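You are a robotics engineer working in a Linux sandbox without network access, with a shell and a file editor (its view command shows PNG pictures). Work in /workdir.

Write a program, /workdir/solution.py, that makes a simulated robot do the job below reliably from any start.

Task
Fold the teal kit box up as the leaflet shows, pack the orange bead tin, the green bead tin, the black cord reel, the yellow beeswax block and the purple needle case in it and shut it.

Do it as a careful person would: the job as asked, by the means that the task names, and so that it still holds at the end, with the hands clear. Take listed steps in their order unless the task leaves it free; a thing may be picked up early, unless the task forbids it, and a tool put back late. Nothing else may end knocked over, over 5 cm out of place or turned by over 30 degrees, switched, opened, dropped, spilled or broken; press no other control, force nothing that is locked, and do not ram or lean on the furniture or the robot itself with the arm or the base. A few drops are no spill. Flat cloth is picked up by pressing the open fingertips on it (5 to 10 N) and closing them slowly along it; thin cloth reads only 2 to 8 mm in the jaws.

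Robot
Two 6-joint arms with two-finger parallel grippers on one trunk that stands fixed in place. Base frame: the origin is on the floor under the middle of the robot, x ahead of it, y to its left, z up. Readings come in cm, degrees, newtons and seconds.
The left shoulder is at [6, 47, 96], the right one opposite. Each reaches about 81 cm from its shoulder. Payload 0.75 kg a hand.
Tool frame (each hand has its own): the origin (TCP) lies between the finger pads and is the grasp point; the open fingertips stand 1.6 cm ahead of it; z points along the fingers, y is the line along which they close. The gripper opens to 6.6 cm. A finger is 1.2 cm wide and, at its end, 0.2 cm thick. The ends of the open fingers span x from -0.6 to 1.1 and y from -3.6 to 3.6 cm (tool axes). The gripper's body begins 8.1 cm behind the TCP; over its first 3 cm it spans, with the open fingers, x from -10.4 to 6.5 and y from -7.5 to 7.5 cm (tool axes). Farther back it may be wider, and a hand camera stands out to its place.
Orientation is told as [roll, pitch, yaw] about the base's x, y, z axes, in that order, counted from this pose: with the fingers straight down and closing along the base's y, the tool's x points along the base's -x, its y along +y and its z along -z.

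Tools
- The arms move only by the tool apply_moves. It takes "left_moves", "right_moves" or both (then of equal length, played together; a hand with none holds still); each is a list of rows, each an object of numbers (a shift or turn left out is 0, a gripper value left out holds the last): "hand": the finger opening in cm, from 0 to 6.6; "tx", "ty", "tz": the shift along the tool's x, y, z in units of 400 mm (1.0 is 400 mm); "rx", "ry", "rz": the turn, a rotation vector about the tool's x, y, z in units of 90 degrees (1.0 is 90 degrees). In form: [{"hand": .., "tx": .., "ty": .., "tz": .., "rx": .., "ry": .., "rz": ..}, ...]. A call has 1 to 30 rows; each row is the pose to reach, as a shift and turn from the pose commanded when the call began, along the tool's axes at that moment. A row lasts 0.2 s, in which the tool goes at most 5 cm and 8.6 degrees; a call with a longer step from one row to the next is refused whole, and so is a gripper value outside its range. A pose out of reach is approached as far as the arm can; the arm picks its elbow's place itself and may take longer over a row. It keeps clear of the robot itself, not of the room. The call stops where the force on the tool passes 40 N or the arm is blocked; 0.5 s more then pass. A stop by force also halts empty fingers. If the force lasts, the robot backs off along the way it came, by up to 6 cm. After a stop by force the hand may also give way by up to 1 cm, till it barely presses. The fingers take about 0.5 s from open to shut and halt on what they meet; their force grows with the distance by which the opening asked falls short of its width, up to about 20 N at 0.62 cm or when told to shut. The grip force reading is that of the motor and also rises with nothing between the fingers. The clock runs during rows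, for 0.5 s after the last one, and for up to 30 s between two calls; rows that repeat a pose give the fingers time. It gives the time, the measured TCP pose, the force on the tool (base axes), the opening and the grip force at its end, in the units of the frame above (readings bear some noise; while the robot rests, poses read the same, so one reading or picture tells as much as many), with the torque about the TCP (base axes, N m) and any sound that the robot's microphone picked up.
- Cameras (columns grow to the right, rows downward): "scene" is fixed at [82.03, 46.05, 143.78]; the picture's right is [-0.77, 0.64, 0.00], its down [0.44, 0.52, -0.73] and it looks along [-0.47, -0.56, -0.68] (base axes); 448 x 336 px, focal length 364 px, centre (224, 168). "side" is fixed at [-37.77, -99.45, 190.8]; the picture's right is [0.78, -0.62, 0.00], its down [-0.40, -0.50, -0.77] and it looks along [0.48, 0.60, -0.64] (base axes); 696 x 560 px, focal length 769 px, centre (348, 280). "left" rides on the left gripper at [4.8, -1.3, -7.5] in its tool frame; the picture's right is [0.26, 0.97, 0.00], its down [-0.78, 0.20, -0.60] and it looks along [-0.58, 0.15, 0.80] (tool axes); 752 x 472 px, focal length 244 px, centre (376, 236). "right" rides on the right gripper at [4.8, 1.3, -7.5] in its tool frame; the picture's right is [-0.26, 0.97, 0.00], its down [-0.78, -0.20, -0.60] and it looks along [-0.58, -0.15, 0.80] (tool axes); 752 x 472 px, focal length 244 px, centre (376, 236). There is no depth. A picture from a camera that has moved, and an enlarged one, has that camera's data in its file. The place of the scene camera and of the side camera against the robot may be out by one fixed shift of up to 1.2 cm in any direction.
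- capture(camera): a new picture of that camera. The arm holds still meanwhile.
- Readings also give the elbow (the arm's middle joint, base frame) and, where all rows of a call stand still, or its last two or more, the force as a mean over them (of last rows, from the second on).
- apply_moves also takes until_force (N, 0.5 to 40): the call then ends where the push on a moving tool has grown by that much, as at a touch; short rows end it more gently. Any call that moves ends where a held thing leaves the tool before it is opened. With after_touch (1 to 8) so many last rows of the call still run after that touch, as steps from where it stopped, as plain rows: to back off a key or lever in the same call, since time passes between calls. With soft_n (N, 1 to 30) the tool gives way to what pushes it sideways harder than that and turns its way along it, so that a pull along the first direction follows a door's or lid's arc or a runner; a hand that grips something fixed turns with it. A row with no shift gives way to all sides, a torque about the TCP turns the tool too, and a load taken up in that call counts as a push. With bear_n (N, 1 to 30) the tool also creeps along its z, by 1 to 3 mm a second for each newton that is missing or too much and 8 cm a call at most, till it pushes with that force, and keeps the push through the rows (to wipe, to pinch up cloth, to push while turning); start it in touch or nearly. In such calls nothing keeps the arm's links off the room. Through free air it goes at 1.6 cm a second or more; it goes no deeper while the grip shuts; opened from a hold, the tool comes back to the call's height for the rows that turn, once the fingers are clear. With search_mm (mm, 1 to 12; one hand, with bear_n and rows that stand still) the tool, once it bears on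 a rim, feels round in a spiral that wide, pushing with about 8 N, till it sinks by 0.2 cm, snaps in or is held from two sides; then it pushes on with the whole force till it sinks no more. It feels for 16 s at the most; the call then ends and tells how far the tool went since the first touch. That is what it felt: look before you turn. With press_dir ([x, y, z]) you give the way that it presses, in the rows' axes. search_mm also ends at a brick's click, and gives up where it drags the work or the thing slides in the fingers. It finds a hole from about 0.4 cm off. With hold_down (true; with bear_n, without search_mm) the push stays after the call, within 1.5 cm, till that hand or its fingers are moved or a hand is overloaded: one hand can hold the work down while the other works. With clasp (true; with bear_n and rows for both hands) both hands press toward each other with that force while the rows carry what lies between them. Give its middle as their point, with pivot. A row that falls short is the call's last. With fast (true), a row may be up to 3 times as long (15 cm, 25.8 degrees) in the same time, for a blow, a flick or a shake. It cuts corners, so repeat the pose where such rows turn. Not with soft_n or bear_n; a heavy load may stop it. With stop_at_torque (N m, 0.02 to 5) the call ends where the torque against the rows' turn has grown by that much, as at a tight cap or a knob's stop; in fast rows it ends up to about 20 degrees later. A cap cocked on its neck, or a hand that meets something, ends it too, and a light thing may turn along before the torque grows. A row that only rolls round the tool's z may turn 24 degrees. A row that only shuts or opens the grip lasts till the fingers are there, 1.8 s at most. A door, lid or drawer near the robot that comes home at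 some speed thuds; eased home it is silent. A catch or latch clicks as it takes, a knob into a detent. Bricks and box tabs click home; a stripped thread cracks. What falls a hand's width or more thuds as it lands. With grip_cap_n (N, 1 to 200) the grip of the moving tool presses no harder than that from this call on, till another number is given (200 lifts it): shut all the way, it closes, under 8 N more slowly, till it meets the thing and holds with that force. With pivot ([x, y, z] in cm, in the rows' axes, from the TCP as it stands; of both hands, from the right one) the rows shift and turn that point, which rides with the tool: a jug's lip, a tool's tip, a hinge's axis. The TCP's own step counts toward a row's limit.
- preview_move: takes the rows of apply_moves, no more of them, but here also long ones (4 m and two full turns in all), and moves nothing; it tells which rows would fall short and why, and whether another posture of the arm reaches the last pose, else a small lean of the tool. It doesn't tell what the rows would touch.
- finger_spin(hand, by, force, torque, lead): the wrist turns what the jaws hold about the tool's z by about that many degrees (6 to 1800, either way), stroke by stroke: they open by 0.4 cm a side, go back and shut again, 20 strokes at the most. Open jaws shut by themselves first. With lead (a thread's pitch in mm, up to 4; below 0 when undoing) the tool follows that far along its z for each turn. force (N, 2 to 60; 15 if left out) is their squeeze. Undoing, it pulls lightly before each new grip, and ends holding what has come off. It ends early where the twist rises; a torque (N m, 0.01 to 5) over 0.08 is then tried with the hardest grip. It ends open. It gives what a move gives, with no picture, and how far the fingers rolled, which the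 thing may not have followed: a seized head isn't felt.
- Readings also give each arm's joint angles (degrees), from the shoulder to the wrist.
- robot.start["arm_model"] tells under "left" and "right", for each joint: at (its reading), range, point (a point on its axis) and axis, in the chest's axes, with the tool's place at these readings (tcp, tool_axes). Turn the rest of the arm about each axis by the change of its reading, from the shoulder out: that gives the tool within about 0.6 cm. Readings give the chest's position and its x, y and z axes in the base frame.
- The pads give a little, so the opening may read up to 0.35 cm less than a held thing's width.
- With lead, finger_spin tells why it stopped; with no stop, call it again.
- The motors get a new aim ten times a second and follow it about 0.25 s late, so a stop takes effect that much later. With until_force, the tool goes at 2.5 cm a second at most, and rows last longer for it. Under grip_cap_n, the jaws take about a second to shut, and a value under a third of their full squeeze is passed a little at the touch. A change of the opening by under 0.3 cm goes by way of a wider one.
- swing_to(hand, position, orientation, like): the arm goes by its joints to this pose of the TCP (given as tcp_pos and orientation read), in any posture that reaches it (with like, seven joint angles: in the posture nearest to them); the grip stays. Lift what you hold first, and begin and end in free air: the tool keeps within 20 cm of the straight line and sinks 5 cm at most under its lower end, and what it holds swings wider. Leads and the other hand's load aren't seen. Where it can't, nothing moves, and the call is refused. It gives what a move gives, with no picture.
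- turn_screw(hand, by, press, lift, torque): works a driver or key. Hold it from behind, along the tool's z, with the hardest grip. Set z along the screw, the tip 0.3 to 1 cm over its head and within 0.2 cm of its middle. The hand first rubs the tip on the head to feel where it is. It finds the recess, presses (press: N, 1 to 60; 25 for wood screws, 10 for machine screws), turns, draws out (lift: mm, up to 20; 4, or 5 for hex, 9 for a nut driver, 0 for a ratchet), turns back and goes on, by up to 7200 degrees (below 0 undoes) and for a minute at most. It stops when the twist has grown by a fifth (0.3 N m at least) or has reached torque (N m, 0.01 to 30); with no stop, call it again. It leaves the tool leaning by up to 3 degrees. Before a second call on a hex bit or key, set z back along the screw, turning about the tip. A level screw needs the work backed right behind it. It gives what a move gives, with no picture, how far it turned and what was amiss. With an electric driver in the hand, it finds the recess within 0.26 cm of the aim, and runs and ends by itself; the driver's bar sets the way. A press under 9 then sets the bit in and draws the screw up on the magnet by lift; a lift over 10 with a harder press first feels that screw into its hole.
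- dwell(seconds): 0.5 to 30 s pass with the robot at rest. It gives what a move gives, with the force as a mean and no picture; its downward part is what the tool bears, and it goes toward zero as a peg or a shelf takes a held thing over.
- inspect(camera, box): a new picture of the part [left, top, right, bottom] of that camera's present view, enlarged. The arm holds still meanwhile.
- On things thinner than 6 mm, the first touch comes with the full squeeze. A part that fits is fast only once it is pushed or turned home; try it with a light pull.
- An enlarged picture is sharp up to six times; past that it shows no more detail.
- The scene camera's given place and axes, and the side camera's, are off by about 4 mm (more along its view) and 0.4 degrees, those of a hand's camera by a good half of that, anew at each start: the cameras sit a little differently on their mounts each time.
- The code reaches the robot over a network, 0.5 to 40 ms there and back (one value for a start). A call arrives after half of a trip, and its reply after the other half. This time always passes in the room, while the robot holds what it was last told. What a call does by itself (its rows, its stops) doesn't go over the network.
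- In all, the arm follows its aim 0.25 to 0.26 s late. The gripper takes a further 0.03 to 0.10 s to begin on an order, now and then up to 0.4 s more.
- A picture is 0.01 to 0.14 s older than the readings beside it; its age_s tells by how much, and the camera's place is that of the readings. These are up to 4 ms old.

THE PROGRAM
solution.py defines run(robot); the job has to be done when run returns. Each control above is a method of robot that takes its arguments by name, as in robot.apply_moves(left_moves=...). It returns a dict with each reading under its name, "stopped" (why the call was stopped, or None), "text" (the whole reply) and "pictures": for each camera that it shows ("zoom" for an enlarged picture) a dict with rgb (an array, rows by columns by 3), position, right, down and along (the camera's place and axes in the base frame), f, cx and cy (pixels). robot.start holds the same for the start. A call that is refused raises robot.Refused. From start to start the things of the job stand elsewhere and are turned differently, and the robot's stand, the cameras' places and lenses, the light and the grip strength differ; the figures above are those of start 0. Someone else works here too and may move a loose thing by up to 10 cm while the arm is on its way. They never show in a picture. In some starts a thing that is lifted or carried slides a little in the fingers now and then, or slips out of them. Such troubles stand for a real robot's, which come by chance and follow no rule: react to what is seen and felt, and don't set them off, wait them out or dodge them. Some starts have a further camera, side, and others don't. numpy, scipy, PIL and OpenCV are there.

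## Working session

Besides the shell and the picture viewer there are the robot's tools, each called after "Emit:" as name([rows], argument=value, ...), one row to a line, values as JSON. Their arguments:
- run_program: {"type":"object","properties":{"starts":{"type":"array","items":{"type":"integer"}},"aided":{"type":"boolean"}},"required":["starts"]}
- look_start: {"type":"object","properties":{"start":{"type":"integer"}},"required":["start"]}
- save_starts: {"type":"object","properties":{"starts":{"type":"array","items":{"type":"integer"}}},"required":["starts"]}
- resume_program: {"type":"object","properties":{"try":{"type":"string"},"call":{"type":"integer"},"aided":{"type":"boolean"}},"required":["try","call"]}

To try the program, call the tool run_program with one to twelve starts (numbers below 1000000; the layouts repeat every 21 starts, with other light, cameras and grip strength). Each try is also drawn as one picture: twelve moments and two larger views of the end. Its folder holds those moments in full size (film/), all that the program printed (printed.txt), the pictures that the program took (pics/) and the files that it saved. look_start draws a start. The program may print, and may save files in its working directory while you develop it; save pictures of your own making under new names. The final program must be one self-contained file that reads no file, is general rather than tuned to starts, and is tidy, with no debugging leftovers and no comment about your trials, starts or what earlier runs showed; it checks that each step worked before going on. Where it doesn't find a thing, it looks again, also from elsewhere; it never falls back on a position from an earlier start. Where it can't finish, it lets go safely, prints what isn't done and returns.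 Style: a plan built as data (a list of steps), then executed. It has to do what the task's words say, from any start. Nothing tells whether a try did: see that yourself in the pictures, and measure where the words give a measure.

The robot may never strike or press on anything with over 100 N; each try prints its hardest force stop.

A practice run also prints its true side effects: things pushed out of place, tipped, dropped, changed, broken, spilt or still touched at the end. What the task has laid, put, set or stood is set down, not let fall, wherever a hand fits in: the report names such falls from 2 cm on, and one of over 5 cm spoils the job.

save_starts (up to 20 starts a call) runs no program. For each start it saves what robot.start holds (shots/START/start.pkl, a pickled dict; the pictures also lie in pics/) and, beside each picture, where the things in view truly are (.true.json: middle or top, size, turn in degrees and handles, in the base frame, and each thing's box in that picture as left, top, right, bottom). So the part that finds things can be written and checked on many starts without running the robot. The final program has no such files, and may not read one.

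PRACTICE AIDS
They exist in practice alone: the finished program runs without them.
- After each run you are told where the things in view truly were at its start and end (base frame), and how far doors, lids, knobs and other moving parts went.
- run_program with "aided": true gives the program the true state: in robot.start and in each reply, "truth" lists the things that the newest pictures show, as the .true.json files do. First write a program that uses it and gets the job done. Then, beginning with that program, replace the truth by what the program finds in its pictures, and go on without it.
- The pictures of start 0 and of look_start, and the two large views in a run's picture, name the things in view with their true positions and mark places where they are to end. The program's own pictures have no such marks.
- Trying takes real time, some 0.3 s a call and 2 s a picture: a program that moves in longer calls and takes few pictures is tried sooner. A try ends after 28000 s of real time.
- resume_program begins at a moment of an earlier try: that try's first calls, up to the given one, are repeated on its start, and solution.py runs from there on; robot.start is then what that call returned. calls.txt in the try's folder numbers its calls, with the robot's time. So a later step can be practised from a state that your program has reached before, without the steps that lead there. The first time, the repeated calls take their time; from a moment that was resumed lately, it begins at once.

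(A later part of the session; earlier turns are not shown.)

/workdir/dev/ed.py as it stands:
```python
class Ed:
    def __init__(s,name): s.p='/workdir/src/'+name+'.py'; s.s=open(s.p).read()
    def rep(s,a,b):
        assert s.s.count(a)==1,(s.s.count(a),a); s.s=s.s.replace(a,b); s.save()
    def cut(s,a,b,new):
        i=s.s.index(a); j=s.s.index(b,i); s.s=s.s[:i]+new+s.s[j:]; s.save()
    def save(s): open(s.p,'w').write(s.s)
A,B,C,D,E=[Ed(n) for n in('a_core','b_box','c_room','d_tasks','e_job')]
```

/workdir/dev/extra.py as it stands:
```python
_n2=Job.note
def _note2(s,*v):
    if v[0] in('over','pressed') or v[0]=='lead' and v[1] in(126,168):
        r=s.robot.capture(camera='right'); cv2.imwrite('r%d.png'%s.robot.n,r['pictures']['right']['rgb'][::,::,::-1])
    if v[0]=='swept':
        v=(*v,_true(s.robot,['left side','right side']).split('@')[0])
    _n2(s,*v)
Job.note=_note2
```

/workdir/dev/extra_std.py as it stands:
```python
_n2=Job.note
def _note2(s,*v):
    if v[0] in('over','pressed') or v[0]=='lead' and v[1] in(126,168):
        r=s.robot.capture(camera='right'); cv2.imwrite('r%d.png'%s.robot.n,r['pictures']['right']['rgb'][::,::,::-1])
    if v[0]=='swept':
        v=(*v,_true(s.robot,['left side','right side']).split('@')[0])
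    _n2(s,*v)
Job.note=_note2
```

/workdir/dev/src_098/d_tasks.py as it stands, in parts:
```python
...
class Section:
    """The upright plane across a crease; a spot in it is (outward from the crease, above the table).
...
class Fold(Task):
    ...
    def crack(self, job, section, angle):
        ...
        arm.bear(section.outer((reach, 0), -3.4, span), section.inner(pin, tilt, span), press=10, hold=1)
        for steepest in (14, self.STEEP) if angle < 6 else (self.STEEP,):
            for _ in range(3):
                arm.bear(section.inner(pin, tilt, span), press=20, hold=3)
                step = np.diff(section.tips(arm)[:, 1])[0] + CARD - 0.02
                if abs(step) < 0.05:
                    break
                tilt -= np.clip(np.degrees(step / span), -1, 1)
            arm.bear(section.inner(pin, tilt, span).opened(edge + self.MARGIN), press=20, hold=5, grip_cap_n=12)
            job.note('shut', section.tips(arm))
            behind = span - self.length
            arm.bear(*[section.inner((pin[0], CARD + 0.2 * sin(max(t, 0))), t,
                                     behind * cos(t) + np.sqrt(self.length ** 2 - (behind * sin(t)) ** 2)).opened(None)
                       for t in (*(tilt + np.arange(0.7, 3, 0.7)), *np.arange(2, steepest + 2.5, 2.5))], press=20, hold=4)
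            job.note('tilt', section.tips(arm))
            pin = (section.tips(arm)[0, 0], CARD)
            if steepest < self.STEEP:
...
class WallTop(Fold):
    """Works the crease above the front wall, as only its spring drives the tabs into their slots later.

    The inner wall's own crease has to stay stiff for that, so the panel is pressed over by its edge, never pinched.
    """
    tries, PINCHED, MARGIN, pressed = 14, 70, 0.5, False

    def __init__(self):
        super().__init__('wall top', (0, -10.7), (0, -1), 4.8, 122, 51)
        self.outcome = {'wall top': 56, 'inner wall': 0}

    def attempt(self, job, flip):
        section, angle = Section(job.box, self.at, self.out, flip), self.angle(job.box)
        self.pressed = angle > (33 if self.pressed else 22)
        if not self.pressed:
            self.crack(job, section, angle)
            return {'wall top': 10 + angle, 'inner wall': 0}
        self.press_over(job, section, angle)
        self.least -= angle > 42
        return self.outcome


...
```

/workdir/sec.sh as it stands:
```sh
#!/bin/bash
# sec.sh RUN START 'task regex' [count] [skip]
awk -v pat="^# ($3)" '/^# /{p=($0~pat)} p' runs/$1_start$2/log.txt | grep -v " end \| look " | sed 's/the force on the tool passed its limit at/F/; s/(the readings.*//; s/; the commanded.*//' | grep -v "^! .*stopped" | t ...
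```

```bash
cd /workdir && ./sec.sh 098 33 'wall top' 100 | grep -v "carry\|aside\|measured\|held thing\|dragged" | cut -c1-190; ./sec.sh 098 29 'wall top' 130 | grep -v "carry\|aside\|measured\|held thing\|dragged" | cut -c1-150 | grep -v "^= est"
```

```text
# wall top call 177 t=318
  177 route [34.0,28.0,20.0] 2.32 11.37 1 w6.60 g0 F-3/-0 | FW1 WT-0 IW-0 @42.9,24.7,81 t0
  194 shut [[-1.62,0.28],[4.5,0.03]] w6.12 g10 F20/-0 | FW-0 WT0 IW-0 @33.8,27.8,19 t0
  195 tilt [[-1.61,0.3],[4.18,1.78]] w5.97 g10 F22/0 | FW-0 WT12 IW12 @33.8,27.8,19 t0
  198 shut [[-1.24,0.28],[4.66,0.03]] w5.90 g10 F23/0 | FW-0 WT1 IW-0 @33.8,27.7,19 t0
  STOP stopped in row 23 (left hand): F 40 N 
= est WT12 IW2 FL-2 LS85 LF74 LB74 RS79 RF77 RB80 RW-2 @33.1,28.9,20
= tru WT5 IW13 LS85 LF73 LB74 RS79 RF76 RB79 @33.5,28.6,19 t0
# wall top call 204 t=376
  212 shut [[-1.62,0.27],[4.38,0.04]] w6.00 g10 F21/-1 | FW-0 WT5 IW13 @33.4,28.8,19 t0
  213 tilt [[-1.56,0.39],[2.23,3.78]] w5.08 g0 F30/-0 | FW0 WT26 IW52 @33.4,28.8,19 t0
= est WT23 IW9 FL-2 LS85 LF74 LB74 RS79 RF78 RB80 RW-2 @32.9,29.1,20
= tru WT9 IW25 LS85 LF73 LB74 RS79 RF76 RB79 @33.3,28.9,19 t0
# wall top call 218 t=404
  223 shut [[-2.21,0.25],[3.09,0.17]] w5.30 g4 F22/0 | FW-0 WT14 IW35 @33.3,28.9,19 t0
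  225 stroke 2.22 [[-1.79,0.39],[-0.41,1.63]] w1.85 g0 F27/0 | FW-0 WT17 IW120 @33.3,28.8,19 t0
= est WT69 IW5 FL-2 LS85 LF75 LB74 RS79 RF78 RB79 RW-2 @32.7,29.0,20
= tru WT11 IW66 LS85 LF73 LB74 RS79 RF76 RB79 @33.1,28.9,19 t0
# wall top call 216 t=414
  216 route [40.0,14.0,140.0] 3.75 11.13 1 w6.56 g0 F-4/-1 | FW0 WT-0 IW-0 @38.1,18.4,-137 t0
  236 shut [[-1.74,0.1],[3.84,-0.14]] w5.59 g9 F22/0 | FW-0 WT1 IW0 @38.7,12.9,140 t0
  237 tilt [[-1.71,0.13],[3.6,1.51]] w5.48 g6 F24/0 | FW-0 WT12 IW11 @38.7,12.9,140 t0
  240 shut [[-1.26,0.09],[4.37,-0.17]] w5.64 g7 F22/-0 | FW-0 WT1 IW-0 @38.9,13.4,140 t0
  241 tilt [[-1.18,0.21],[2.61,3.62]] w5.10 g0 F30/-0 | FW-0 WT4 IW-1 @38.9,13.4,140 t0
= tru WT4 IW-1 LS89 LF77 LB77 RS77 RF77 RB82 @39.1,13.4,140 t0
# wall top call 246 t=468
  257 shut [[-1.88,0.08],[3.97,-0.16]] w5.86 g10 F22/0 | FW-0 WT4 IW-1 @38.3,13.0,140 t0
  258 tilt [[-1.83,0.13],[3.7,1.57]] w5.72 g9 F23/0 | FW-0 WT17 IW9 @38.3,13.0,140 t0
  261 shut [[-1.46,0.07],[4.37,-0.19]] w5.83 g9 F20/0 | FW-0 WT5 IW-0 @38.4,13.4,139 t0
  262 tilt [[-1.13,0.2],[2.82,3.83]] w5.37 g0 F31/-0 | FW-0 WT14 IW-1 @38.5,13.6,139 t0
= tru WT14 IW-1 LS89 LF77 LB77 RS77 RF77 RB82 @38.7,13.6,139 t0
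# wall top call 267 t=504
  278 shut [[-1.54,0.09],[3.96,-0.12]] w5.51 g9 F22/-0 | FW-0 WT14 IW-1 @38.0,13.3,139 t0
  279 tilt [[-1.42,0.24],[2.4,3.79]] w5.21 g0 F30/0 | FW-0 WT14 IW-0 @38.0,13.4,139 t0
= tru WT14 LS89 LF77 LB77 RS77 RF77 RB82 @38.1,13.4,139 t0
# wall top call 284 t=533
  295 shut [[-1.83,0.09],[3.95,-0.13]] w5.78 g10 F22/1 | FW-0 WT14 IW-0 @37.5,13.1,139 t0
  296 tilt [[-1.59,0.24],[2.2,3.77]] w5.18 g0 F33/-0 | FW-0 WT16 IW-1 @37.5,13.2,139 t0
= tru WT16 LS89 LF77 LB77 RS77 RF77 RB82 @37.7,13.3,140 t0
# wall top call 301 t=561
  312 shut [[-1.9,0.09],[3.79,-0.14]] w5.70 g10 F21/1 | FW-0 WT16 IW-1 @37.0,13.0,140 t0
  313 tilt [[-1.78,0.24],[2.06,3.8]] w5.24 g0 F31/0 | FW-0 WT16 IW-1 @37.0,13.0,140 t0
= tru WT16 LS89 LF77 LB77 RS77 RF77 RB82 @37.1,13.0,140 t0
# wall top call 318 t=590
  329 shut [[-2.01,0.08],[3.77,-0.14]] w5.78 g10 F22/0 | FW-0 WT16 IW-0 @36.5,12.6,139 t0
  330 tilt [[-1.88,0.23],[1.91,3.75]] w5.18 g0 F31/1 | FW-0 WT17 IW-0 @36.5,12.6,139 t0
= tru WT17 LS89 LF77 LB77 RS77 RF77 RB82 @36.5,12.6,140 t0
# wall top call 335 t=621
  346 shut [[-2.25,0.09],[3.83,-0.13]] w6.08 g10 F17/-0 | FW-0 WT17 IW-0 @36.0,12.3,140 t0
  347 tilt [[-1.96,0.23],[1.62,3.52]] w4.86 g0 F30/-1 | FW-0 WT21 IW-1 @36.1,12.4,140 t0
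= tru WT21 LS89 LF77 LB77 RS77 RF77 RB82 @36.1,12.4,140 t0
# wall top call 352 t=651
  363 shut [[-2.11,0.12],[3.53,-0.09]] w5.64 g10 F22/0 | FW-0 WT21 IW-0 @35.3,11.9,140 t0
  364 tilt [[-1.98,0.24],[1.76,3.7]] w5.10 g0 F32/0 | FW-0 WT22 IW0 @35.3,11.9,140 t0
= tru WT22 LS89 LF77 LB77 RS77 RF77 RB82 @35.3,12.0,140 t0
# wall top call 371 t=684
  376 shut [[-1.5,0.1],[4.14,0.1]] w5.64 g11 F16/-0 | FW-0 WT23 IW0 @35.3,12.1,140 t0
  378 stroke 1.95 [[-0.62,0.27],[0.4,1.22]] w1.40 g0 F19/-1 | FW-0 WT22 IW0 @35.5,12.6,140 t0
= tru WT22 LS89 LF77 LB76 RS77 RF77 RB82 @35.5,12.6,140 t0
# wall top call 383 t=708
  394 shut [[-1.61,0.11],[4.01,-0.1]] w5.62 g10 F23/-1 | FW-0 WT22 IW0 @35.2,12.4,140 t0
  395 tilt [[-1.42,0.22],[2.34,3.71]] w5.13 g0 F31/1 | FW-0 WT22 IW1 @35.2,12.4,140 t0
= tru WT22 LS89 LF77 LB76 RS77 RF77 RB82 @35.3,12.5,141 t0
# wall top call 402 t=741
  407 shut [[-1.52,0.11],[4.02,0.11]] w5.54 g9 F16/0 | FW-0 WT23 IW1 @35.2,12.5,141 t0
  409 stroke 1.97 [[-0.22,0.53],[2.54,3.15]] w3.81 g16 F19/1 | FW-0 WT26 IW27 @34.8,12.0,142 t0
= tru WT20 IW11 LS89 LF77 LB76 RS77 RF76 RB81 @34.8,12.0,142 t0
# wall top call 414 t=774
  425 shut [[-2.61,0.08],[2.27,-0.12]] w4.89 g2 F22/-0 | FW0 WT37 IW16 @34.5,11.7,142 t0
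  426 tilt [[-2.55,0.26],[0.89,3.37]] w4.64 g0 F31/1 | FW0 WT70 IW24 @34.5,11.7,142 t0
= tru WT36 IW12 LS89 LF77 LB76 RS77 RF76 RB81 @34.5,11.8,142 t0
# wall top call 433 t=804
  438 shut [[-2.83,0.11],[2.35,0.09]] w5.18 g2 F16/0 | FW0 WT44 IW16 @34.5,11.9,142 t0
  440 stroke 2.86 [[-2.34,0.27],[-0.56,1.92]] w2.43 g0 F18/0 | FW0 WT106 IW21 @34.6,12.1,142 t0
= tru WT58 IW13 LS89 LF77 LB76 RS77 RF77 RB81 @34.5,12.1,142 t0
```

```bash
cd /workdir && cat dev/leads.py; ls runs | sed 's/_.*//' | uniq | tail -12 | tr '\n' ' '; for r in 094 095 096 097 098; do echo "== $r"; python3 dev/leads.py $r | cut -c1-200; done; diff dev/src_094b/d_tasks.py src/d_tasks.py
```

```text
import re,sys,glob
for d in sorted(sum([glob.glob('runs/%s_start*'%r) for r in sys.argv[1:]],[])):
    try: L=open(d+'/log.txt').read().split('\n')
    except: continue
    out=[];on=False;n=0
    for l in L:
        if l.startswith('# '):
            on=l.startswith('# lid')
            if on: n+=1; out.append('|')
        if on and n<=2:
            m=re.search(r'(bend|lead) .* w([\d.]+) g(\d+) .*FL(-?\d+) @[\d.]+,([-\d.]+)',l)
            if m: out.append((m[1][0],m[2],m[3],m[4],m[5]))
            if 'held thing' in l: out.append('S')
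    s=''
    for i,o in enumerate(out):
        if isinstance(o,str): s+=o+' '
        elif o[0]=='l' or not any(isinstance(p,tuple) and p[0]=='b' for p in out[i+1:i+3]): s+='%s%s/%s/%s '%o[:4]+('y%s '%o[4] if o[0]=='l' and 0 else '')
    if s: print(d[5:],s)
087 088 089 090 091 092 093 094 095 096 097 098 == 094
094_start0 | S b2.52/3/118 l2.48/3/117 l2.52/3/116 l2.52/3/112 l2.48/3/105 
094_start1 | b2.42/2/125 l2.46/2/131 l2.48/3/131 l2.47/4/131 l2.47/2/131 
094_start15 | b2.72/1/118 l2.41/2/113 l2.48/4/110 S l2.41/0/73 | b2.31/3/122 l2.41/1/114 S S l2.41/2/98 | | | 
094_start16 | b2.45/1/120 l2.47/2/129 l2.50/2/129 l2.52/3/128 l2.50/4/128 
094_start17 | b2.46/4/113 S l2.46/1/72 | b2.46/1/105 l2.46/2/99 S l2.38/0/67 | | | | 
094_start2 | b2.46/2/119 l2.50/4/126 l2.48/3/126 l2.50/3/124 l2.50/4/122 
094_start5 | b2.26/4/130 l2.34/4/136 l2.42/4/134 S l2.50/2/130 l2.54/3/129 | 
094_start6 | b2.16/4/132 l2.39/5/131 l2.13/4/134 l2.44/3/130 l2.44/3/129 
094_start7 | b2.43/1/120 l2.46/2/128 l2.50/3/127 l2.50/3/127 l2.50/3/126 
== 095
095_start11 | b2.48/2/118 l2.48/2/130 l2.50/3/129 l2.50/2/129 l2.52/3/128 
095_start15 | b2.45/2/124 l2.41/2/131 l2.45/3/131 l2.45/2/130 l2.45/3/130 
095_start17 | b2.69/1/119 S l2.26/4/133 l2.77/2/125 S l2.46/2/129 S l2.50/3/123 
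095_start24 | b2.41/2/121 S l2.44/2/119 l2.46/3/118 l2.46/3/118 l2.46/2/118 
095_start29 | b2.73/1/121 l2.21/4/140 l2.73/3/131 S l2.73/2/140 l1.92/16/158 | b2.24/2/140 l2.27/2/135 l2.19/3/129 l2.16/3/131 l2.27/2/132 | | | | 
095_start34 | b2.42/2/118 S l2.44/2/115 l2.46/2/113 l2.45/2/110 l2.44/2/106 
095_start35 | S b2.76/2/113 l2.48/2/120 l2.73/1/119 l2.17/2/100 l2.80/8/88 | b2.52/1/-25 l2.42/0/-13 | | | | 
095_start39 | b2.40/1/114 l2.44/2/120 l2.42/2/120 l2.46/2/117 l2.46/4/116 
== 096
== 097
097_start17 | b2.50/2/118 
097_start29 | 
097_start35 | 
097_start9 | 
== 098
098_start21 | b2.29/4/133 l2.26/3/137 l2.26/3/136 l2.26/4/136 l2.26/4/135 
098_start22 | b2.68/1/114 l2.73/2/125 l2.75/2/124 l2.75/2/123 l2.75/4/122 
098_start25 | b2.46/2/118 l2.48/2/126 l2.51/3/126 l2.53/3/125 l2.53/3/124 
098_start27 | b2.46/2/94 S l1.48/1/72 | b2.40/2/102 l1.98/2/94 S l0.00/21/62 | | | | 
098_start28 | b2.42/2/128 l2.45/2/134 l2.47/3/133 l2.47/3/132 l2.47/3/131 
098_start29 | b2.43/2/122 l2.46/3/129 l2.46/2/129 l2.48/3/129 l2.48/3/128 
098_start30 | b2.48/2/121 l2.47/2/129 l2.48/2/128 l2.48/3/128 l2.48/3/128 
098_start31 | b2.30/2/123 l2.30/3/132 l2.30/2/132 l2.34/2/131 l2.34/3/131 
098_start32 | b2.24/2/134 l2.13/3/139 l2.13/3/138 l2.13/2/138 l2.13/3/138 
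098_start35 | b2.34/2/126 l2.42/3/128 l2.38/3/128 l1.61/8/146 | b2.34/3/138 l2.31/2/125 l2.31/2/120 l2.27/2/117 l2.27/2/114 | | | | 
79c79
<     tries, SPAN, STEEP, PINCHED, MARGIN = 10, 6.3, 42, 132, -0.45
---
>     tries, SPAN, STEEP, PINCHED, MARGIN = 10, 6.2, 42, 132, -0.45
83a84
>         self.spans = cycle((self.SPAN, self.SPAN, self.SPAN - 0.3))
114c115
<         arm, span = job.left, self.SPAN
---
>         arm, span = job.left, next(self.spans)
469c470,471
<     No thing may lie behind the lid by then, as it would have to be carried high over it.
---
>     The lid is pulled taut meanwhile, or its own crease might give way first.
>     No thing may lie behind it by then, as it would have to be carried high over it.
486,487c488,489
<     def flap(section, lift, direction, at, grip=None):
<         return section.middle(along_card((16.15, lift), (at, direction - lift), face=0), direction - 90, grip)
---
>     def flap(section, lift, direction, pull=0, at=1.9, grip=None):
>         return section.middle(along_card((16.15 + pull, lift), (at, direction - lift), face=0), direction - 90, grip)
490c492
<         return [self.flap(section, *pose) for pose in ((0, 58, 8), (0, 58, 1.9), (46, 98, 1.9), (100, 140, 1.9))]
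---
>         return [self.flap(section, *pose) for pose in ((0, 58, 0, 8), (0, 58), (46, 98), (100, 140))]
496,498c498,500
<         job.travel(arm, self.flap(section, lift, direction, 8).shifted(UP * 2), alone=False)
<         arm.move(self.flap(section, lift, direction, 5.5, 3), self.flap(section, lift, direction, 1.9, 3), hold=1)
<         arm.move(self.flap(section, lift, direction, 1.9, 0), hold=2)
---
>         job.travel(arm, self.flap(section, lift, direction, at=8).shifted(UP * 2), alone=False)
>         arm.move(*[self.flap(section, lift, direction, at=at, grip=3) for at in (5.5, 1.9)], hold=1)
>         arm.move(self.flap(section, lift, direction, grip=0), hold=2)
500c502,506
<         arm.move(*[self.flap(section, *pose, 1.9) for pose in np.linspace((lift, direction), (100, 140), 20)], hold=6)
---
>         top, rest = (100, 140, 0.6), (48, 101, 0)
>         for part in np.split(np.linspace((lift, direction, 0.6), top, 40), (6, 12, 18, 24, 32)):
>             arm.move(*[self.flap(section, *pose) for pose in part])
>             job.note('lift', part[-1], section.tips(arm))
>         arm.move(arm.way, hold=4)
502,504c508,510
<         arm.move(*[self.flap(section, *pose, 1.9) for pose in np.linspace((100, 140), (48, 101), 10)])
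<         arm.move(self.flap(section, 48, 101, 1.9, 4), hold=1)
<         arm.move(self.flap(section, 48, 101, 8, WIDE))
---
>         arm.move(*[self.flap(section, *pose) for pose in np.linspace(top, rest, 10)])
>         arm.move(self.flap(section, *rest, grip=4), hold=1)
>         arm.move(self.flap(section, *rest, at=8, grip=WIDE))
514a521
>     GENTLE = 1.5  # a squeeze that holds the bent flap without bending it farther
516c523
<     HOME = (((-11.9, 5.15), (-9.1, 6.0)), ((-12.8, 5.3), (-9.15, 5.4)), ((-12.9, 5.4), (-9.2, 4.6)))
---
>     ENTERED, HOME = ((-11.9, 5.15), (-9.1, 6.0)), (((-12.8, 5.3), (-9.15, 5.4)), ((-12.9, 5.4), (-9.2, 4.6)))
562,564c569,571
<         job.travel(job.left, section.astride(*self.HOME[1]).shifted(UP * 7))
<         job.left.move(section.astride(*self.HOME[1]).shifted(UP * 3))
<         self.press_home(job, section, self.HOME[1:])
---
>         job.travel(job.left, section.astride(*self.HOME[0]).shifted(UP * 7))
>         job.left.move(section.astride(*self.HOME[0]).shifted(UP * 3))
>         self.press_home(job, section)
582a590,591
>         arm.move(arm.way.opened(0), hold=2, grip_cap_n=self.GENTLE)
>         job.note('gentle', section.tips(arm))
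588c597
<         if not 0.8 < arm.squeeze < 12 or norm(arm.where(arm.way.tip).point - arm.way.point) > 1:
---
>         if not 1.8 < arm.width < 3.3 or norm(arm.where(arm.way.tip).point - arm.way.point) > 0.7:
592c601
<     def press_home(job, section, stages):
---
>     def press_home(job, section):
594,595c603,604
<         for spots in stages:
<             arm.settle(section.astride(*spots, press=4), within=0.25, tries=1, step=1.2)
---
>         for spots in Shut.HOME:
>             arm.settle(section.astride(*spots, press=4), within=0.25, tries=1, step=1.2, grip_cap_n=200)
617c626,628
<         self.press_home(job, section, self.HOME)
---
>         arm.settle(section.astride(*self.ENTERED, press=4), within=0.25, tries=1, step=1.2)
>         job.note('home', section.tips(arm))
>         self.press_home(job, section)
```

```bash
cd /workdir && sed -n 272,332p src/e_job.py
```

```text
        """Takes a new state of the box; what is packed goes along with it."""
        for thing in filter(self.inside, self.things):
            self.things[thing][:2] = box.at(*(on_table(self.things[thing]) - self.box.origin) @ self.box.axes)[:2]
        self.box = box

    # ------------------------------------------------------------ moving the box

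    def loose_things(self):
        return [thing for thing in self.things if not self.inside(thing)]

    def inside(self, thing):
        x, y, _ = (on_table(self.things[thing]) - self.box.origin) @ self.box.axes
        return abs(x) < 7.3 and -4.4 < y < 4.8 and self.box['front wall'] > UPRIGHT

    def gaps(self, points, places):
        """How far each loose thing is from the low ones of these points, at each place of the box."""
        points, axes = points[points[:, 2] < TABLE + 3], turn(places[:, 2:] * UP)
        return {thing: distance_to(np.einsum('ni,nij->nj', on_table(self.things[thing]) - places * [1, 1, 0], axes), points)
                - thing.radius for thing in self.loose_things()}

    def crowding(self, points, places):
        """What it costs that these points come near the loose things, at each place of the box."""
        return sum((np.clip(4 - gap, 0, 3) / 3 + (gap < 1.5) * (1 + 40 * (thing in self.stuck))
                    for thing, gap in self.gaps(points, places).items()), np.zeros(len(places)))

    def fitness(self, task, box, places):
        """The leeway that a task has at each place of the box, for each of its choices."""
        box = box.moved(ZERO)
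        return np.array([np.min([self.room.leeway_at(side, ways, places) for side, ways in task.course(box, choice).items()]
                                + [np.full(len(places), 9.0)], 0) for choice in task.choices])

    def workspace(self, task):
        """The card, the hands' low parts in a task and what else it needs free, for the box at the origin."""
        box = self.box.moved(ZERO)
        hands = [way.tcp + WHOLE_HAND @ way.rot.T for ways in task.course(box, task.choices[0]).values() for way in ways]
        return np.concatenate([box.points(FACES), task.KEEP_FREE, *[hand[hand[:, 2] < TABLE + 3] for hand in hands]])

    def ready(self, task):
        here = self.box.place[None]
        return (self.fitness(task, self.box, here).max() > 0.3 and self.room.gap_at(self.box, here)[0] > -1.5
                and self.crowding(self.workspace(task), here)[0] < 40)

    def choose_route(self, tasks):
        """The cheapest way to a place that suits the next tasks: its first hold and stretch, and all its places."""
        box, count = self.box, len(PLACES)
        gap = self.room.gap_at(box, PLACES)
        toll = 1 + 25 * np.clip(1.5 - gap, 0, 9) + 1.5 * self.crowding(box.moved(ZERO).points(FACES), PLACES)
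        holds, links, starts = [(arm, hold) for arm in self.arms for hold in handles(box)], [], []
        here = norm(wrap(PLACES - box.place) * [1, 1, 0.25], axis=1)
        for k, (arm, hold) in enumerate(holds):
            held = self.room.leeway_at(arm.side, [hold, hold.shifted(UP * 6)], np.vstack([PLACES, box.place])) > 0.6
            usable = held[LINKS[0]] & held[LINKS[1]] & (trailing(hold) if hold.grip else True)
            first, last, step = (part[usable] for part in LINKS)
            length = norm(step * [1, 1, 2 if hold.grip else 1], axis=1) * (1 + (arm is self.right))
            links.append((first + k * count, last + k * count, length * (toll[first] + toll[last]) / 4))
            cells = np.flatnonzero(held[:-1])
            links.append((cells + k * count, cells + len(holds) * count, np.full(len(cells), 22.0)))
            if held[-1] and here[cells].min() < 4:
                starts.append(k * count + cells[here[cells].argmin()])
        if not starts:
            raise Trouble('the box is out of reach')
```

```bash
cd /workdir && cp dev/extra.py dev/extra_std.py && PYTHONPATH=dev python3 - <<'E'
from ed import *
D.rep("tries, SPAN, STEEP, PINCHED, MARGIN = 10, 6.2, 42, 132, -0.45","tries, SPAN, STEEP, PINCHED, MARGIN, SQUEEZE = 10, 6.2, 42, 132, -0.45, 12")
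D.rep("press=20, hold=5, grip_cap_n=12)","press=20, hold=5, grip_cap_n=self.SQUEEZE)")
D.rep("tries, PINCHED, MARGIN, pressed = 14, 70, 0.5, False","tries, PINCHED, MARGIN, SQUEEZE, pressed = 18, 70, -0.1, 5.5, False")
E
cat >> dev/extra.py <<'E'
def make_plan(): return [('w',[WallTop()])]
_tips=Section.tips
E
./mk.py 13 420 && python3 -c "import solution"; cat mk.py | head -30
```

```text
10:33 2301
#!/usr/bin/env python3
"""mk.py final | mk.py STOP [LIMIT] [try:ck ...]"""
import sys,glob,base64,py_compile,os,time,re
os.chdir('/workdir'); s=''.join(open(f).read() for f in sorted(glob.glob('src/*.py')))
if sys.argv[1]!='final':
    a=sys.argv[1:]; cks={}
    for item in a[2:]:
        t,n=item.split(':'); log=open(f'runs/{t}/log.txt').read()
        T=float(re.search(rf'^# .* call {n} t=(\d+)',log,re.M)[1])
        calls=[l.split() for l in open(f'runs/{t}/calls.txt') if l[0].isdigit()]
        c=[int(c[0]) for c in calls if abs(float(c[1])-T)<1.2 and c[3] in('inspect','capture')]
        cks[T]=(c[-1],base64.b64encode(open(f'runs/{t}/ck_{n}.pkl','rb').read()).decode()); print(t,'call',c[-1])
    s+=f'\nSTOP={a[0]}\nLIMIT={a[1] if len(a)>1 else 3000}\nCKS={cks!r}\n'+open('dev/harness.py').read()
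    if os.path.exists('dev/extra.py'): s+=open('dev/extra.py').read()
open('solution.py','w').write(s); py_compile.compile('solution.py',doraise=True); print(time.strftime('%H:%M'),len(s.splitlines()))
```

Emit:
run_program(starts=[33,40,29,30,21,27,36,37,38,12], aided=true)

```text
start 33: the program ran to its end; ended at 496 s after 255 calls; force stops 0; side effects: none; picture: runs/099_start33/film.png
truly, at the start (base frame, cm): teal kit box middle [44.4, 23.1, 74.1], turned 78.0 degrees; orange bead tin middle [27.3, 3.9, 75.0], turned 88.0 degrees; teal kit box inside top [44.2, 23.1, 74.3], turned 78.0 degrees; green bead tin middle [54.0, 1.7, 75.0], turned 72.0 degrees; black cord reel middle [38.1, -5.1, 75.1], turned -12.0 degrees; yellow beeswax block middle [51.2, -4.5, 74.9], turned -84.0 degrees; purple needle case middle [37.9, 1.9, 74.8], turned 83.0 degrees; teal kit box back wall middle [36.0, 24.9, 74.1], turned to -0.0 degrees (shut 90.0, open 0.0); teal kit box lid middle [28.1, 26.7, 74.1], turned to -0.0 degrees (shut 90.0, open 0.0); teal kit box left side middle [42.0, 12.5, 74.1], turned to 0.0 degrees (shut 90.0, open 0.0); teal kit box left front ear middle [50.6, 10.7, 74.1], turned to -0.0 degrees (shut 90.0, open 0.0); teal kit box right back ear middle [38.4, 35.5, 74.1], turned to 0.0 degrees (shut 90.0, open 0.0); teal kit box right lid wing middle [29.9, 36.3, 74.1], turned to 0.0 degrees (shut 90.0, open 0.0); teal kit box left back ear middle [33.7, 14.4, 74.1], turned to 0.0 degrees (shut 90.0, open 0.0); teal kit box left lid wing middle [25.7, 17.2, 74.1], turned to 0.0 degrees (shut 90.0, open 0.0); teal kit box lid flap middle [20.7, 28.3, 74.1], turned to -0.0 degrees (shut 90.0, open 0.0)
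truly, at the end (base frame, cm): teal kit box middle [34.3, 28.6, 74.2], turned 22.0 degrees; orange bead tin middle [27.3, 3.9, 75.0], turned 88.0 degrees; teal kit box inside top [34.3, 28.7, 74.3], turned 22.0 degrees; black cord reel middle [38.1, -5.1, 75.1], turned -12.0 degrees; yellow beeswax block middle [51.2, -4.5, 74.9], turned -84.0 degrees; purple needle case middle [37.9, 1.9, 74.8], turned 83.0 degrees; teal kit box inner wall middle [38.7, 17.6, 76.7], turned to 3.9 degrees (shut 90.0, open 0.0); teal kit box right front ear middle [47.6, 24.4, 74.2], turned to 0.4 degrees (shut 90.0, open 0.0); teal kit box right side middle [44.4, 32.6, 74.2], turned to 0.5 degrees (shut 90.0, open 0.0); teal kit box front wall middle [37.5, 20.6, 74.1], turned to 0.0 degrees (shut 90.0, open 0.0); teal kit box wall top middle [38.4, 18.5, 74.5], turned to 64.8 degrees (shut 90.0, open 0.0); teal kit box right back ear middle [41.2, 40.5, 74.2], turned to 0.5 degrees (shut 90.0, open 0.0); teal kit box back wall middle [31.2, 36.5, 74.2], turned to -0.1 degrees (shut 90.0, open 0.0); teal kit box left front ear middle [27.6, 16.4, 74.2], turned to 0.3 degrees (shut 90.0, open 0.0); teal kit box left side middle [24.3, 24.6, 74.2], turned to 0.4 degrees (shut 90.0, open 0.0); teal kit box right lid wing middle [37.2, 47.9, 74.2], turned to 0.0 degrees (shut 90.0, open 0.0)
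truly, parts that move: teal kit box back wall turns from 90 (shut) to 0 (open) degrees: -0 at the start, -0.3 to 0.1 on the way, -0.1 at the end; teal kit box lid turns from 90 (shut) to 0 (open) degrees: -0 at the start, -0.1 to -0 on the way, -0 at the end; teal kit box left side turns from 90 (shut) to 0 (open) degrees: 0 at the start, 0 to 0.4 on the way, 0.4 at the end; teal kit box left front ear turns from 90 (shut) to 0 (open) degrees: -0 at the start, -0 to 0.3 on the way, 0.3 at the end; teal kit box right back ear turns from 90 (shut) to 0 (open) degrees: 0 at the start, 0 to 0.5 on the way, 0.5 at the end; teal kit box right lid wing turns from 90 (shut) to 0 (open) degrees: 0 at the start, 0 to 0 on the way, 0 at the end; teal kit box left back ear turns from 90 (shut) to 0 (open) degrees: 0 at the start, 0 to 0.3 on the way, 0.3 at the end; teal kit box left lid wing turns from 90 (shut) to 0 (open) degrees: 0 at the start, 0 to 0 on the way, 0 at the end
WT-2 WT-2 WT-2 WT-3 WT-2 WT-3 WT-1 WT24 WT37 WT63 | calls 255 t 496 real 385 cpu 11

start 40: the program ran to its end; ended at 274 s after 170 calls; force stops 1, the hardest at 42 N; side effects: none; picture: runs/099_start40/film.png
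truly, at the start (base frame, cm): teal kit box middle [53.3, 17.4, 74.1], turned 3.0 degrees; orange bead tin middle [40.4, -2.3, 75.0], turned -172.0 degrees; teal kit box inside top [53.3, 17.6, 74.3], turned 3.0 degrees; green bead tin middle [50.9, -15.4, 75.0], turned 52.0 degrees; black cord reel middle [31.3, -6.4, 75.1], turned 82.0 degrees; yellow beeswax block middle [32.2, -16.3, 74.9], turned 10.0 degrees; purple needle case middle [54.1, -6.1, 74.8], turned -168.0 degrees; teal kit box left side middle [42.5, 16.8, 74.1], turned to 0.0 degrees (shut 90.0, open 0.0); teal kit box left back ear middle [42.0, 25.3, 74.1], turned to 0.0 degrees (shut 90.0, open 0.0); teal kit box left front ear middle [43.0, 8.0, 74.1], turned to -0.0 degrees (shut 90.0, open 0.0); teal kit box left lid wing middle [42.5, 33.7, 74.1], turned to 0.0 degrees (shut 90.0, open 0.0); teal kit box back wall middle [52.8, 26.0, 74.1], turned to 0.0 degrees (shut 90.0, open 0.0); teal kit box front wall middle [53.8, 8.9, 74.1], turned to -0.0 degrees (shut 90.0, open 0.0); teal kit box wall top middle [54.0, 6.4, 74.1], turned to 0.0 degrees (shut 90.0, open 0.0); teal kit box inner wall middle [54.1, 3.9, 74.1], turned to 0.0 degrees (shut 90.0, open 0.0); teal kit box lid middle [52.3, 34.0, 74.1], turned to 0.0 degrees (shut 90.0, open 0.0)
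truly, at the end (base frame, cm): teal kit box middle [32.2, 23.3, 74.2], turned -15.0 degrees; orange bead tin middle [40.4, -2.3, 75.0], turned -172.0 degrees; teal kit box inside top [32.3, 23.5, 74.3], turned -15.0 degrees; green bead tin middle [50.9, -15.4, 75.0], turned 52.0 degrees; black cord reel middle [31.3, -6.4, 75.1], turned 82.0 degrees; yellow beeswax block middle [32.2, -16.3, 74.9], turned 10.0 degrees; purple needle case middle [54.1, -6.1, 74.8], turned -168.0 degrees; teal kit box inner wall middle [29.3, 12.0, 76.8], turned to 1.4 degrees (shut 90.0, open 0.0); teal kit box front wall middle [30.0, 15.0, 74.1], turned to 0.0 degrees (shut 90.0, open 0.0); teal kit box wall top middle [29.5, 12.8, 74.5], turned to 67.8 degrees (shut 90.0, open 0.0); teal kit box right front ear middle [40.4, 12.1, 74.2], turned to 0.3 degrees (shut 90.0, open 0.0); teal kit box right side middle [42.7, 20.6, 74.2], turned to 0.5 degrees (shut 90.0, open 0.0); teal kit box back wall middle [34.4, 31.6, 74.2], turned to -0.1 degrees (shut 90.0, open 0.0); teal kit box right back ear middle [44.8, 28.8, 74.2], turned to 0.4 degrees (shut 90.0, open 0.0); teal kit box left front ear middle [19.5, 17.5, 74.2], turned to 0.3 degrees (shut 90.0, open 0.0); teal kit box left side middle [21.7, 26.0, 74.2], turned to 0.5 degrees (shut 90.0, open 0.0)
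truly, parts that move: teal kit box left side turns from 90 (shut) to 0 (open) degrees: 0 at the start, 0 to 0.6 on the way, 0.5 at the end; teal kit box left back ear turns from 90 (shut) to 0 (open) degrees: 0 at the start, 0 to 0.5 on the way, 0.4 at the end; teal kit box left front ear turns from 90 (shut) to 0 (open) degrees: -0 at the start, -0 to 0.3 on the way, 0.3 at the end; teal kit box left lid wing turns from 90 (shut) to 0 (open) degrees: 0 at the start, 0 to 0.1 on the way, 0.1 at the end; teal kit box back wall turns from 90 (shut) to 0 (open) degrees: 0 at the start, -0.3 to 0.1 on the way, -0.1 at the end; teal kit box front wall turns from 90 (shut) to 0 (open) degrees: -0 at the start, -0.1 to 0.1 on the way, 0 at the end; teal kit box wall top turns from 90 (shut) to 0 (open) degrees: 0 at the start, -0.1 to 122.2 on the way, 67.8 at the end; teal kit box inner wall turns from 90 (shut) to 0 (open) degrees: 0 at the start, -0.8 to 13.8 on the way, 1.4 at the end
WT-1 WT-1 WT-15 WT16 ! WT38 WT64 | calls 170 t 274 real 225 cpu 8

start 29: the program ran to its end; ended at 279 s after 180 calls; force stops 1, the hardest at 43 N; side effects: none; picture: runs/099_start29/film.png
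truly, at the start (base frame, cm): teal kit box middle [44.7, 16.5, 74.1], turned -168.0 degrees; orange bead tin middle [41.9, -20.4, 75.0], turned -39.0 degrees; teal kit box inside top [44.7, 16.4, 74.3], turned -168.0 degrees; green bead tin middle [35.8, -13.6, 75.0], turned 60.0 degrees; black cord reel middle [48.5, -15.3, 75.1], turned 62.0 degrees; yellow beeswax block middle [28.3, -16.6, 74.9], turned 92.0 degrees; purple needle case middle [55.7, -14.9, 74.8], turned -139.0 degrees; teal kit box right back ear middle [36.0, 5.9, 74.1], turned to 0.0 degrees (shut 90.0, open 0.0); teal kit box right side middle [34.1, 14.2, 74.1], turned to 0.0 degrees (shut 90.0, open 0.0); teal kit box right lid wing middle [38.8, -2.1, 74.1], turned to 0.0 degrees (shut 90.0, open 0.0); teal kit box back wall middle [46.5, 8.2, 74.1], turned to -0.0 degrees (shut 90.0, open 0.0); teal kit box lid middle [48.3, 0.3, 74.1], turned to 0.0 degrees (shut 90.0, open 0.0); teal kit box right front ear middle [32.3, 22.8, 74.1], turned to -0.0 degrees (shut 90.0, open 0.0); teal kit box front wall middle [42.9, 24.9, 74.1], turned to -0.0 degrees (shut 90.0, open 0.0); teal kit box lid flap middle [49.9, -7.1, 74.1], turned to 0.0 degrees (shut 90.0, open 0.0); teal kit box wall top middle [42.3, 27.3, 74.1], turned to 0.0 degrees (shut 90.0, open 0.0)
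truly, at the end (base frame, cm): teal kit box middle [40.7, 17.8, 74.2], turned -160.0 degrees; orange bead tin middle [41.9, -20.4, 75.0], turned -39.0 degrees; teal kit box inside top [40.8, 17.6, 74.3], turned -160.0 degrees; green bead tin middle [35.8, -13.6, 75.0], turned 60.0 degrees; black cord reel middle [48.5, -15.3, 75.1], turned 62.0 degrees; yellow beeswax block middle [28.3, -16.6, 74.9], turned 92.0 degrees; purple needle case middle [55.7, -14.9, 74.8], turned -139.0 degrees; teal kit box inner wall middle [36.6, 29.1, 76.6], turned to 1.5 degrees (shut 90.0, open 0.0); teal kit box right front ear middle [27.6, 22.3, 74.2], turned to 0.2 degrees (shut 90.0, open 0.0); teal kit box right side middle [30.5, 14.1, 74.2], turned to 0.2 degrees (shut 90.0, open 0.0); teal kit box front wall middle [37.8, 25.8, 74.2], turned to -0.0 degrees (shut 90.0, open 0.0); teal kit box wall top middle [37.0, 28.0, 74.5], turned to 59.8 degrees (shut 90.0, open 0.0); teal kit box right back ear middle [33.5, 6.1, 74.2], turned to 0.1 degrees (shut 90.0, open 0.0); teal kit box back wall middle [43.6, 9.7, 74.2], turned to -0.0 degrees (shut 90.0, open 0.0); teal kit box left front ear middle [47.8, 29.7, 74.2], turned to 0.3 degrees (shut 90.0, open 0.0); teal kit box left side middle [50.9, 21.5, 74.2], turned to 0.3 degrees (shut 90.0, open 0.0)
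truly, parts that move: teal kit box right back ear turns from 90 (shut) to 0 (open) degrees: 0 at the start, 0 to 0.1 on the way, 0.1 at the end; teal kit box right side turns from 90 (shut) to 0 (open) degrees: 0 at the start, 0 to 0.2 on the way, 0.2 at the end; teal kit box right lid wing turns from 90 (shut) to 0 (open) degrees: 0 at the start, 0 to 0 on the way, 0 at the end; teal kit box back wall turns from 90 (shut) to 0 (open) degrees: -0 at the start, -0.2 to -0 on the way, -0 at the end; teal kit box lid turns from 90 (shut) to 0 (open) degrees: 0 at the start, 0 to 0 on the way, 0 at the end; teal kit box right front ear turns from 90 (shut) to 0 (open) degrees: -0 at the start, -0 to 0.3 on the way, 0.2 at the end; teal kit box front wall turns from 90 (shut) to 0 (open) degrees: -0 at the start, -0.1 to 0.1 on the way, -0 at the end; teal kit box lid flap turns from 90 (shut) to 0 (open) degrees: 0 at the start, 0 to 0 on the way, 0 at the end
WT-17 WT-16 WT-14 WT-7 WT22 ! WT30 WT57 | calls 180 t 279 real 212 cpu 9

start 30: the program ran to its end; ended at 565 s after 348 calls; force stops 0; side effects: none; picture: runs/099_start30/film.png
truly, at the start (base frame, cm): teal kit box middle [37.9, 7.4, 74.1], turned -82.0 degrees; orange bead tin middle [39.0, -19.6, 75.0], turned 92.0 degrees; teal kit box inside top [38.1, 7.4, 74.3], turned -82.0 degrees; green bead tin middle [28.4, -14.0, 75.0], turned 93.0 degrees; black cord reel middle [47.0, -20.6, 75.1], turned -157.0 degrees; yellow beeswax block middle [52.5, -11.2, 74.9], turned -32.0 degrees; purple needle case middle [38.1, -11.8, 74.8], turned -72.0 degrees; teal kit box front wall middle [29.4, 6.2, 74.1], turned to -0.0 degrees (shut 90.0, open 0.0); teal kit box wall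 top middle [27.0, 5.8, 74.1], turned to -0.0 degrees (shut 90.0, open 0.0); teal kit box left side middle [36.4, 18.1, 74.1], turned to 0.0 degrees (shut 90.0, open 0.0); teal kit box left front ear middle [27.7, 16.8, 74.1], turned to -0.0 degrees (shut 90.0, open 0.0); teal kit box inner wall middle [24.5, 5.5, 74.1], turned to 0.0 degrees (shut 90.0, open 0.0); teal kit box back wall middle [46.4, 8.5, 74.1], turned to -0.0 degrees (shut 90.0, open 0.0); teal kit box right side middle [39.4, -3.4, 74.1], turned to 0.0 degrees (shut 90.0, open 0.0); teal kit box left back ear middle [44.9, 19.2, 74.1], turned to 0.0 degrees (shut 90.0, open 0.0); teal kit box right front ear middle [30.7, -4.5, 74.1], turned to -0.0 degrees (shut 90.0, open 0.0)
truly, at the end (base frame, cm): teal kit box middle [43.9, 13.8, 74.2], turned -51.0 degrees; orange bead tin middle [39.0, -19.6, 75.0], turned 92.0 degrees; teal kit box inside top [44.1, 13.9, 74.3], turned -51.0 degrees; green bead tin middle [28.4, -14.0, 75.0], turned 93.0 degrees; black cord reel middle [47.0, -20.6, 75.1], turned -157.0 degrees; yellow beeswax block middle [52.5, -11.2, 74.9], turned -32.0 degrees; purple needle case middle [38.1, -11.8, 74.8], turned -72.0 degrees; teal kit box back wall middle [50.6, 19.1, 74.2], turned to -0.0 degrees (shut 90.0, open 0.0); teal kit box left side middle [37.1, 22.2, 74.2], turned to 0.0 degrees (shut 90.0, open 0.0); teal kit box left back ear middle [43.8, 27.5, 74.2], turned to 0.0 degrees (shut 90.0, open 0.0); teal kit box front wall middle [37.3, 8.4, 74.1], turned to 0.0 degrees (shut 90.0, open 0.0); teal kit box left front ear middle [30.3, 16.7, 74.2], turned to 0.2 degrees (shut 90.0, open 0.0); teal kit box wall top middle [35.3, 6.8, 74.2], turned to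 1.4 degrees (shut 90.0, open 0.0); teal kit box right side middle [50.7, 5.3, 74.2], turned to 0.0 degrees (shut 90.0, open 0.0); teal kit box inner wall middle [33.4, 5.3, 74.3], turned to 0.9 degrees (shut 90.0, open 0.0); teal kit box lid middle [56.9, 24.2, 74.1], turned to 0.0 degrees (shut 90.0, open 0.0)
truly, parts that move: teal kit box front wall turns from 90 (shut) to 0 (open) degrees: -0 at the start, -0.2 to 0.1 on the way, 0 at the end; teal kit box wall top turns from 90 (shut) to 0 (open) degrees: -0 at the start, -0 to 13.2 on the way, 1.4 at the end; teal kit box left side turns from 90 (shut) to 0 (open) degrees: 0 at the start, 0 to 0 on the way, 0 at the end; teal kit box left front ear turns from 90 (shut) to 0 (open) degrees: -0 at the start, -0 to 0.3 on the way, 0.2 at the end; teal kit box inner wall turns from 90 (shut) to 0 (open) degrees: 0 at the start, -0.7 to 12 on the way, 0.9 at the end; teal kit box back wall turns from 90 (shut) to 0 (open) degrees: -0 at the start, -0.2 to -0 on the way, -0 at the end; teal kit box right side turns from 90 (shut) to 0 (open) degrees: 0 at the start, 0 to 0 on the way, 0 at the end; teal kit box left back ear turns from 90 (shut) to 0 (open) degrees: 0 at the start, 0 to 0 on the way, 0 at the end
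WT-1 WT-3 WT-2 WT-2 WT-1 WT-1 WT-1 WT-1 WT-1 WT-0 WT-1 WT0 WT0 WT1 TROUBLE dev time limit | calls 348 t 565 real 439 cpu 10

start 21: the program ran to its end; ended at 345 s after 182 calls; force stops 1, the hardest at 40 N; side effects: none; picture: runs/099_start21/film.png
truly, at the start (base frame, cm): teal kit box middle [37.9, 0.2, 74.1], turned 14.0 degrees; orange bead tin middle [43.3, -22.2, 75.0], turned -88.0 degrees; teal kit box inside top [37.8, 0.4, 74.3], turned 14.0 degrees; green bead tin middle [33.0, -22.4, 75.0], turned 96.0 degrees; black cord reel middle [53.1, -14.1, 75.1], turned 121.0 degrees; yellow beeswax block middle [50.8, -20.8, 74.9], turned -136.0 degrees; purple needle case middle [59.8, -14.3, 74.8], turned 33.0 degrees; teal kit box back wall middle [35.8, 8.5, 74.1], turned to -0.0 degrees (shut 90.0, open 0.0); teal kit box lid middle [33.8, 16.3, 74.1], turned to -0.0 degrees (shut 90.0, open 0.0); teal kit box left back ear middle [25.3, 5.8, 74.1], turned to 0.0 degrees (shut 90.0, open 0.0); teal kit box left lid wing middle [24.2, 14.1, 74.1], turned to 0.0 degrees (shut 90.0, open 0.0); teal kit box right back ear middle [46.2, 11.1, 74.1], turned to 0.0 degrees (shut 90.0, open 0.0); teal kit box left side middle [27.4, -2.5, 74.1], turned to 0.0 degrees (shut 90.0, open 0.0); teal kit box right lid wing middle [43.2, 19.0, 74.1], turned to 0.0 degrees (shut 90.0, open 0.0); teal kit box right side middle [48.4, 2.9, 74.1], turned to 0.0 degrees (shut 90.0, open 0.0); teal kit box lid flap middle [31.9, 23.7, 74.1], turned to 0.0 degrees (shut 90.0, open 0.0)
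truly, at the end (base frame, cm): teal kit box middle [31.4, 26.5, 74.2], turned 11.0 degrees; orange bead tin middle [43.3, -22.2, 75.0], turned -88.0 degrees; teal kit box inside top [31.4, 26.6, 74.3], turned 11.0 degrees; green bead tin middle [33.0, -22.4, 75.0], turned 96.0 degrees; black cord reel middle [53.1, -14.1, 75.1], turned 121.0 degrees; yellow beeswax block middle [50.8, -20.8, 74.9], turned -136.0 degrees; purple needle case middle [59.8, -14.3, 74.8], turned 33.0 degrees; teal kit box inner wall middle [33.6, 14.7, 76.6], turned to 1.4 degrees (shut 90.0, open 0.0); teal kit box front wall middle [33.0, 18.0, 74.2], turned to 0.0 degrees (shut 90.0, open 0.0); teal kit box wall top middle [33.4, 15.8, 74.5], turned to 62.0 degrees (shut 90.0, open 0.0); teal kit box right front ear middle [43.7, 19.9, 74.2], turned to 0.3 degrees (shut 90.0, open 0.0); teal kit box right side middle [42.0, 28.5, 74.2], turned to 0.5 degrees (shut 90.0, open 0.0); teal kit box back wall middle [29.8, 34.9, 74.2], turned to -0.1 degrees (shut 90.0, open 0.0); teal kit box left front ear middle [22.4, 15.8, 74.2], turned to 0.3 degrees (shut 90.0, open 0.0); teal kit box left side middle [20.8, 24.4, 74.2], turned to 0.4 degrees (shut 90.0, open 0.0); teal kit box right back ear middle [40.4, 36.8, 74.2], turned to 0.4 degrees (shut 90.0, open 0.0)
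truly, parts that move: teal kit box back wall turns from 90 (shut) to 0 (open) degrees: -0 at the start, -0.2 to 0.1 on the way, -0.1 at the end; teal kit box lid turns from 90 (shut) to 0 (open) degrees: -0 at the start, -0.1 to -0 on the way, 0 at the end; teal kit box left back ear turns from 90 (shut) to 0 (open) degrees: 0 at the start, 0 to 0.5 on the way, 0.4 at the end; teal kit box left lid wing turns from 90 (shut) to 0 (open) degrees: 0 at the start, 0 to 0.1 on the way, 0.1 at the end; teal kit box right back ear turns from 90 (shut) to 0 (open) degrees: 0 at the start, 0 to 0.5 on the way, 0.4 at the end; teal kit box left side turns from 90 (shut) to 0 (open) degrees: 0 at the start, 0 to 0.4 on the way, 0.4 at the end; teal kit box right lid wing turns from 90 (shut) to 0 (open) degrees: 0 at the start, 0 to 0.1 on the way, 0.1 at the end; teal kit box right side turns from 90 (shut) to 0 (open) degrees: 0 at the start, 0 to 0.6 on the way, 0.5 at the end
WT0 WT1 WT1 WT3 WT21 ! WT33 WT60 | calls 182 t 345 real 285 cpu 8

start 27: the program ran to its end; ended at 553 s after 341 calls; force stops 0; side effects: none; picture: runs/099_start27/film.png
truly, at the start (base frame, cm): teal kit box middle [31.4, 16.9, 74.1], turned -77.0 degrees; orange bead tin middle [27.1, -2.7, 75.0], turned 76.0 degrees; teal kit box inside top [31.5, 17.0, 74.3], turned -77.0 degrees; green bead tin middle [58.4, -7.2, 75.0], turned -66.0 degrees; black cord reel middle [35.0, -1.8, 75.1], turned 1.0 degrees; yellow beeswax block middle [49.3, 0.8, 74.9], turned -68.0 degrees; purple needle case middle [49.7, -5.7, 74.8], turned -168.0 degrees; teal kit box right side middle [33.9, 6.4, 74.1], turned to 0.0 degrees (shut 90.0, open 0.0); teal kit box right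 front ear middle [25.3, 4.4, 74.1], turned to -0.0 degrees (shut 90.0, open 0.0); teal kit box right back ear middle [42.2, 8.4, 74.1], turned to 0.0 degrees (shut 90.0, open 0.0); teal kit box left lid wing middle [45.6, 30.4, 74.1], turned to 0.0 degrees (shut 90.0, open 0.0); teal kit box left back ear middle [37.2, 29.4, 74.1], turned to 0.0 degrees (shut 90.0, open 0.0); teal kit box lid middle [47.6, 20.8, 74.1], turned to -0.0 degrees (shut 90.0, open 0.0); teal kit box back wall middle [39.7, 18.9, 74.1], turned to -0.0 degrees (shut 90.0, open 0.0); teal kit box right lid wing middle [50.1, 11.3, 74.1], turned to 0.0 degrees (shut 90.0, open 0.0); teal kit box left side middle [28.9, 27.4, 74.1], turned to 0.0 degrees (shut 90.0, open 0.0)
truly, at the end (base frame, cm): teal kit box middle [42.2, 26.0, 74.2], turned -46.0 degrees; orange bead tin middle [27.1, -2.7, 75.0], turned 76.0 degrees; teal kit box inside top [42.3, 26.1, 74.3], turned -46.0 degrees; green bead tin middle [58.4, -7.2, 75.0], turned -66.0 degrees; black cord reel middle [35.0, -1.8, 75.1], turned 1.0 degrees; yellow beeswax block middle [49.3, 0.8, 74.9], turned -68.0 degrees; purple needle case middle [49.7, -5.7, 74.8], turned -168.0 degrees; teal kit box inner wall middle [33.6, 17.8, 76.7], turned to 1.4 degrees (shut 90.0, open 0.0); teal kit box wall top middle [34.3, 18.5, 74.5], turned to 63.6 degrees (shut 90.0, open 0.0); teal kit box front wall middle [36.0, 20.0, 74.1], turned to 0.0 degrees (shut 90.0, open 0.0); teal kit box left front ear middle [28.4, 27.7, 74.2], turned to 0.2 degrees (shut 90.0, open 0.0); teal kit box right front ear middle [43.3, 12.1, 74.2], turned to 0.2 degrees (shut 90.0, open 0.0); teal kit box left side middle [34.8, 33.8, 74.2], turned to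 0.1 degrees (shut 90.0, open 0.0); teal kit box right side middle [49.7, 18.1, 74.2], turned to 0.1 degrees (shut 90.0, open 0.0); teal kit box back wall middle [48.4, 31.9, 74.2], turned to -0.1 degrees (shut 90.0, open 0.0); teal kit box left back ear middle [41.0, 39.6, 74.2], turned to 0.1 degrees (shut 90.0, open 0.0)
truly, parts that move: teal kit box right side turns from 90 (shut) to 0 (open) degrees: 0 at the start, 0 to 0.1 on the way, 0.1 at the end; teal kit box right front ear turns from 90 (shut) to 0 (open) degrees: -0 at the start, -0 to 0.3 on the way, 0.2 at the end; teal kit box right back ear turns from 90 (shut) to 0 (open) degrees: 0 at the start, 0 to 0.1 on the way, 0.1 at the end; teal kit box left lid wing turns from 90 (shut) to 0 (open) degrees: 0 at the start, 0 to 0 on the way, 0 at the end; teal kit box left back ear turns from 90 (shut) to 0 (open) degrees: 0 at the start, 0 to 0.2 on the way, 0.1 at the end; teal kit box lid turns from 90 (shut) to 0 (open) degrees: -0 at the start, -0 to 0.1 on the way, -0 at the end; teal kit box back wall turns from 90 (shut) to 0 (open) degrees: -0 at the start, -0.2 to 0.1 on the way, -0.1 at the end; teal kit box right lid wing turns from 90 (shut) to 0 (open) degrees: 0 at the start, 0 to 0 on the way, 0 at the end
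WT3 WT2 WT1 WT1 WT2 WT0 WT0 WT-0 WT-3 WT-1 WT-17 WT14 WT35 WT64 TROUBLE dev time limit | calls 341 t 553 real 430 cpu 12

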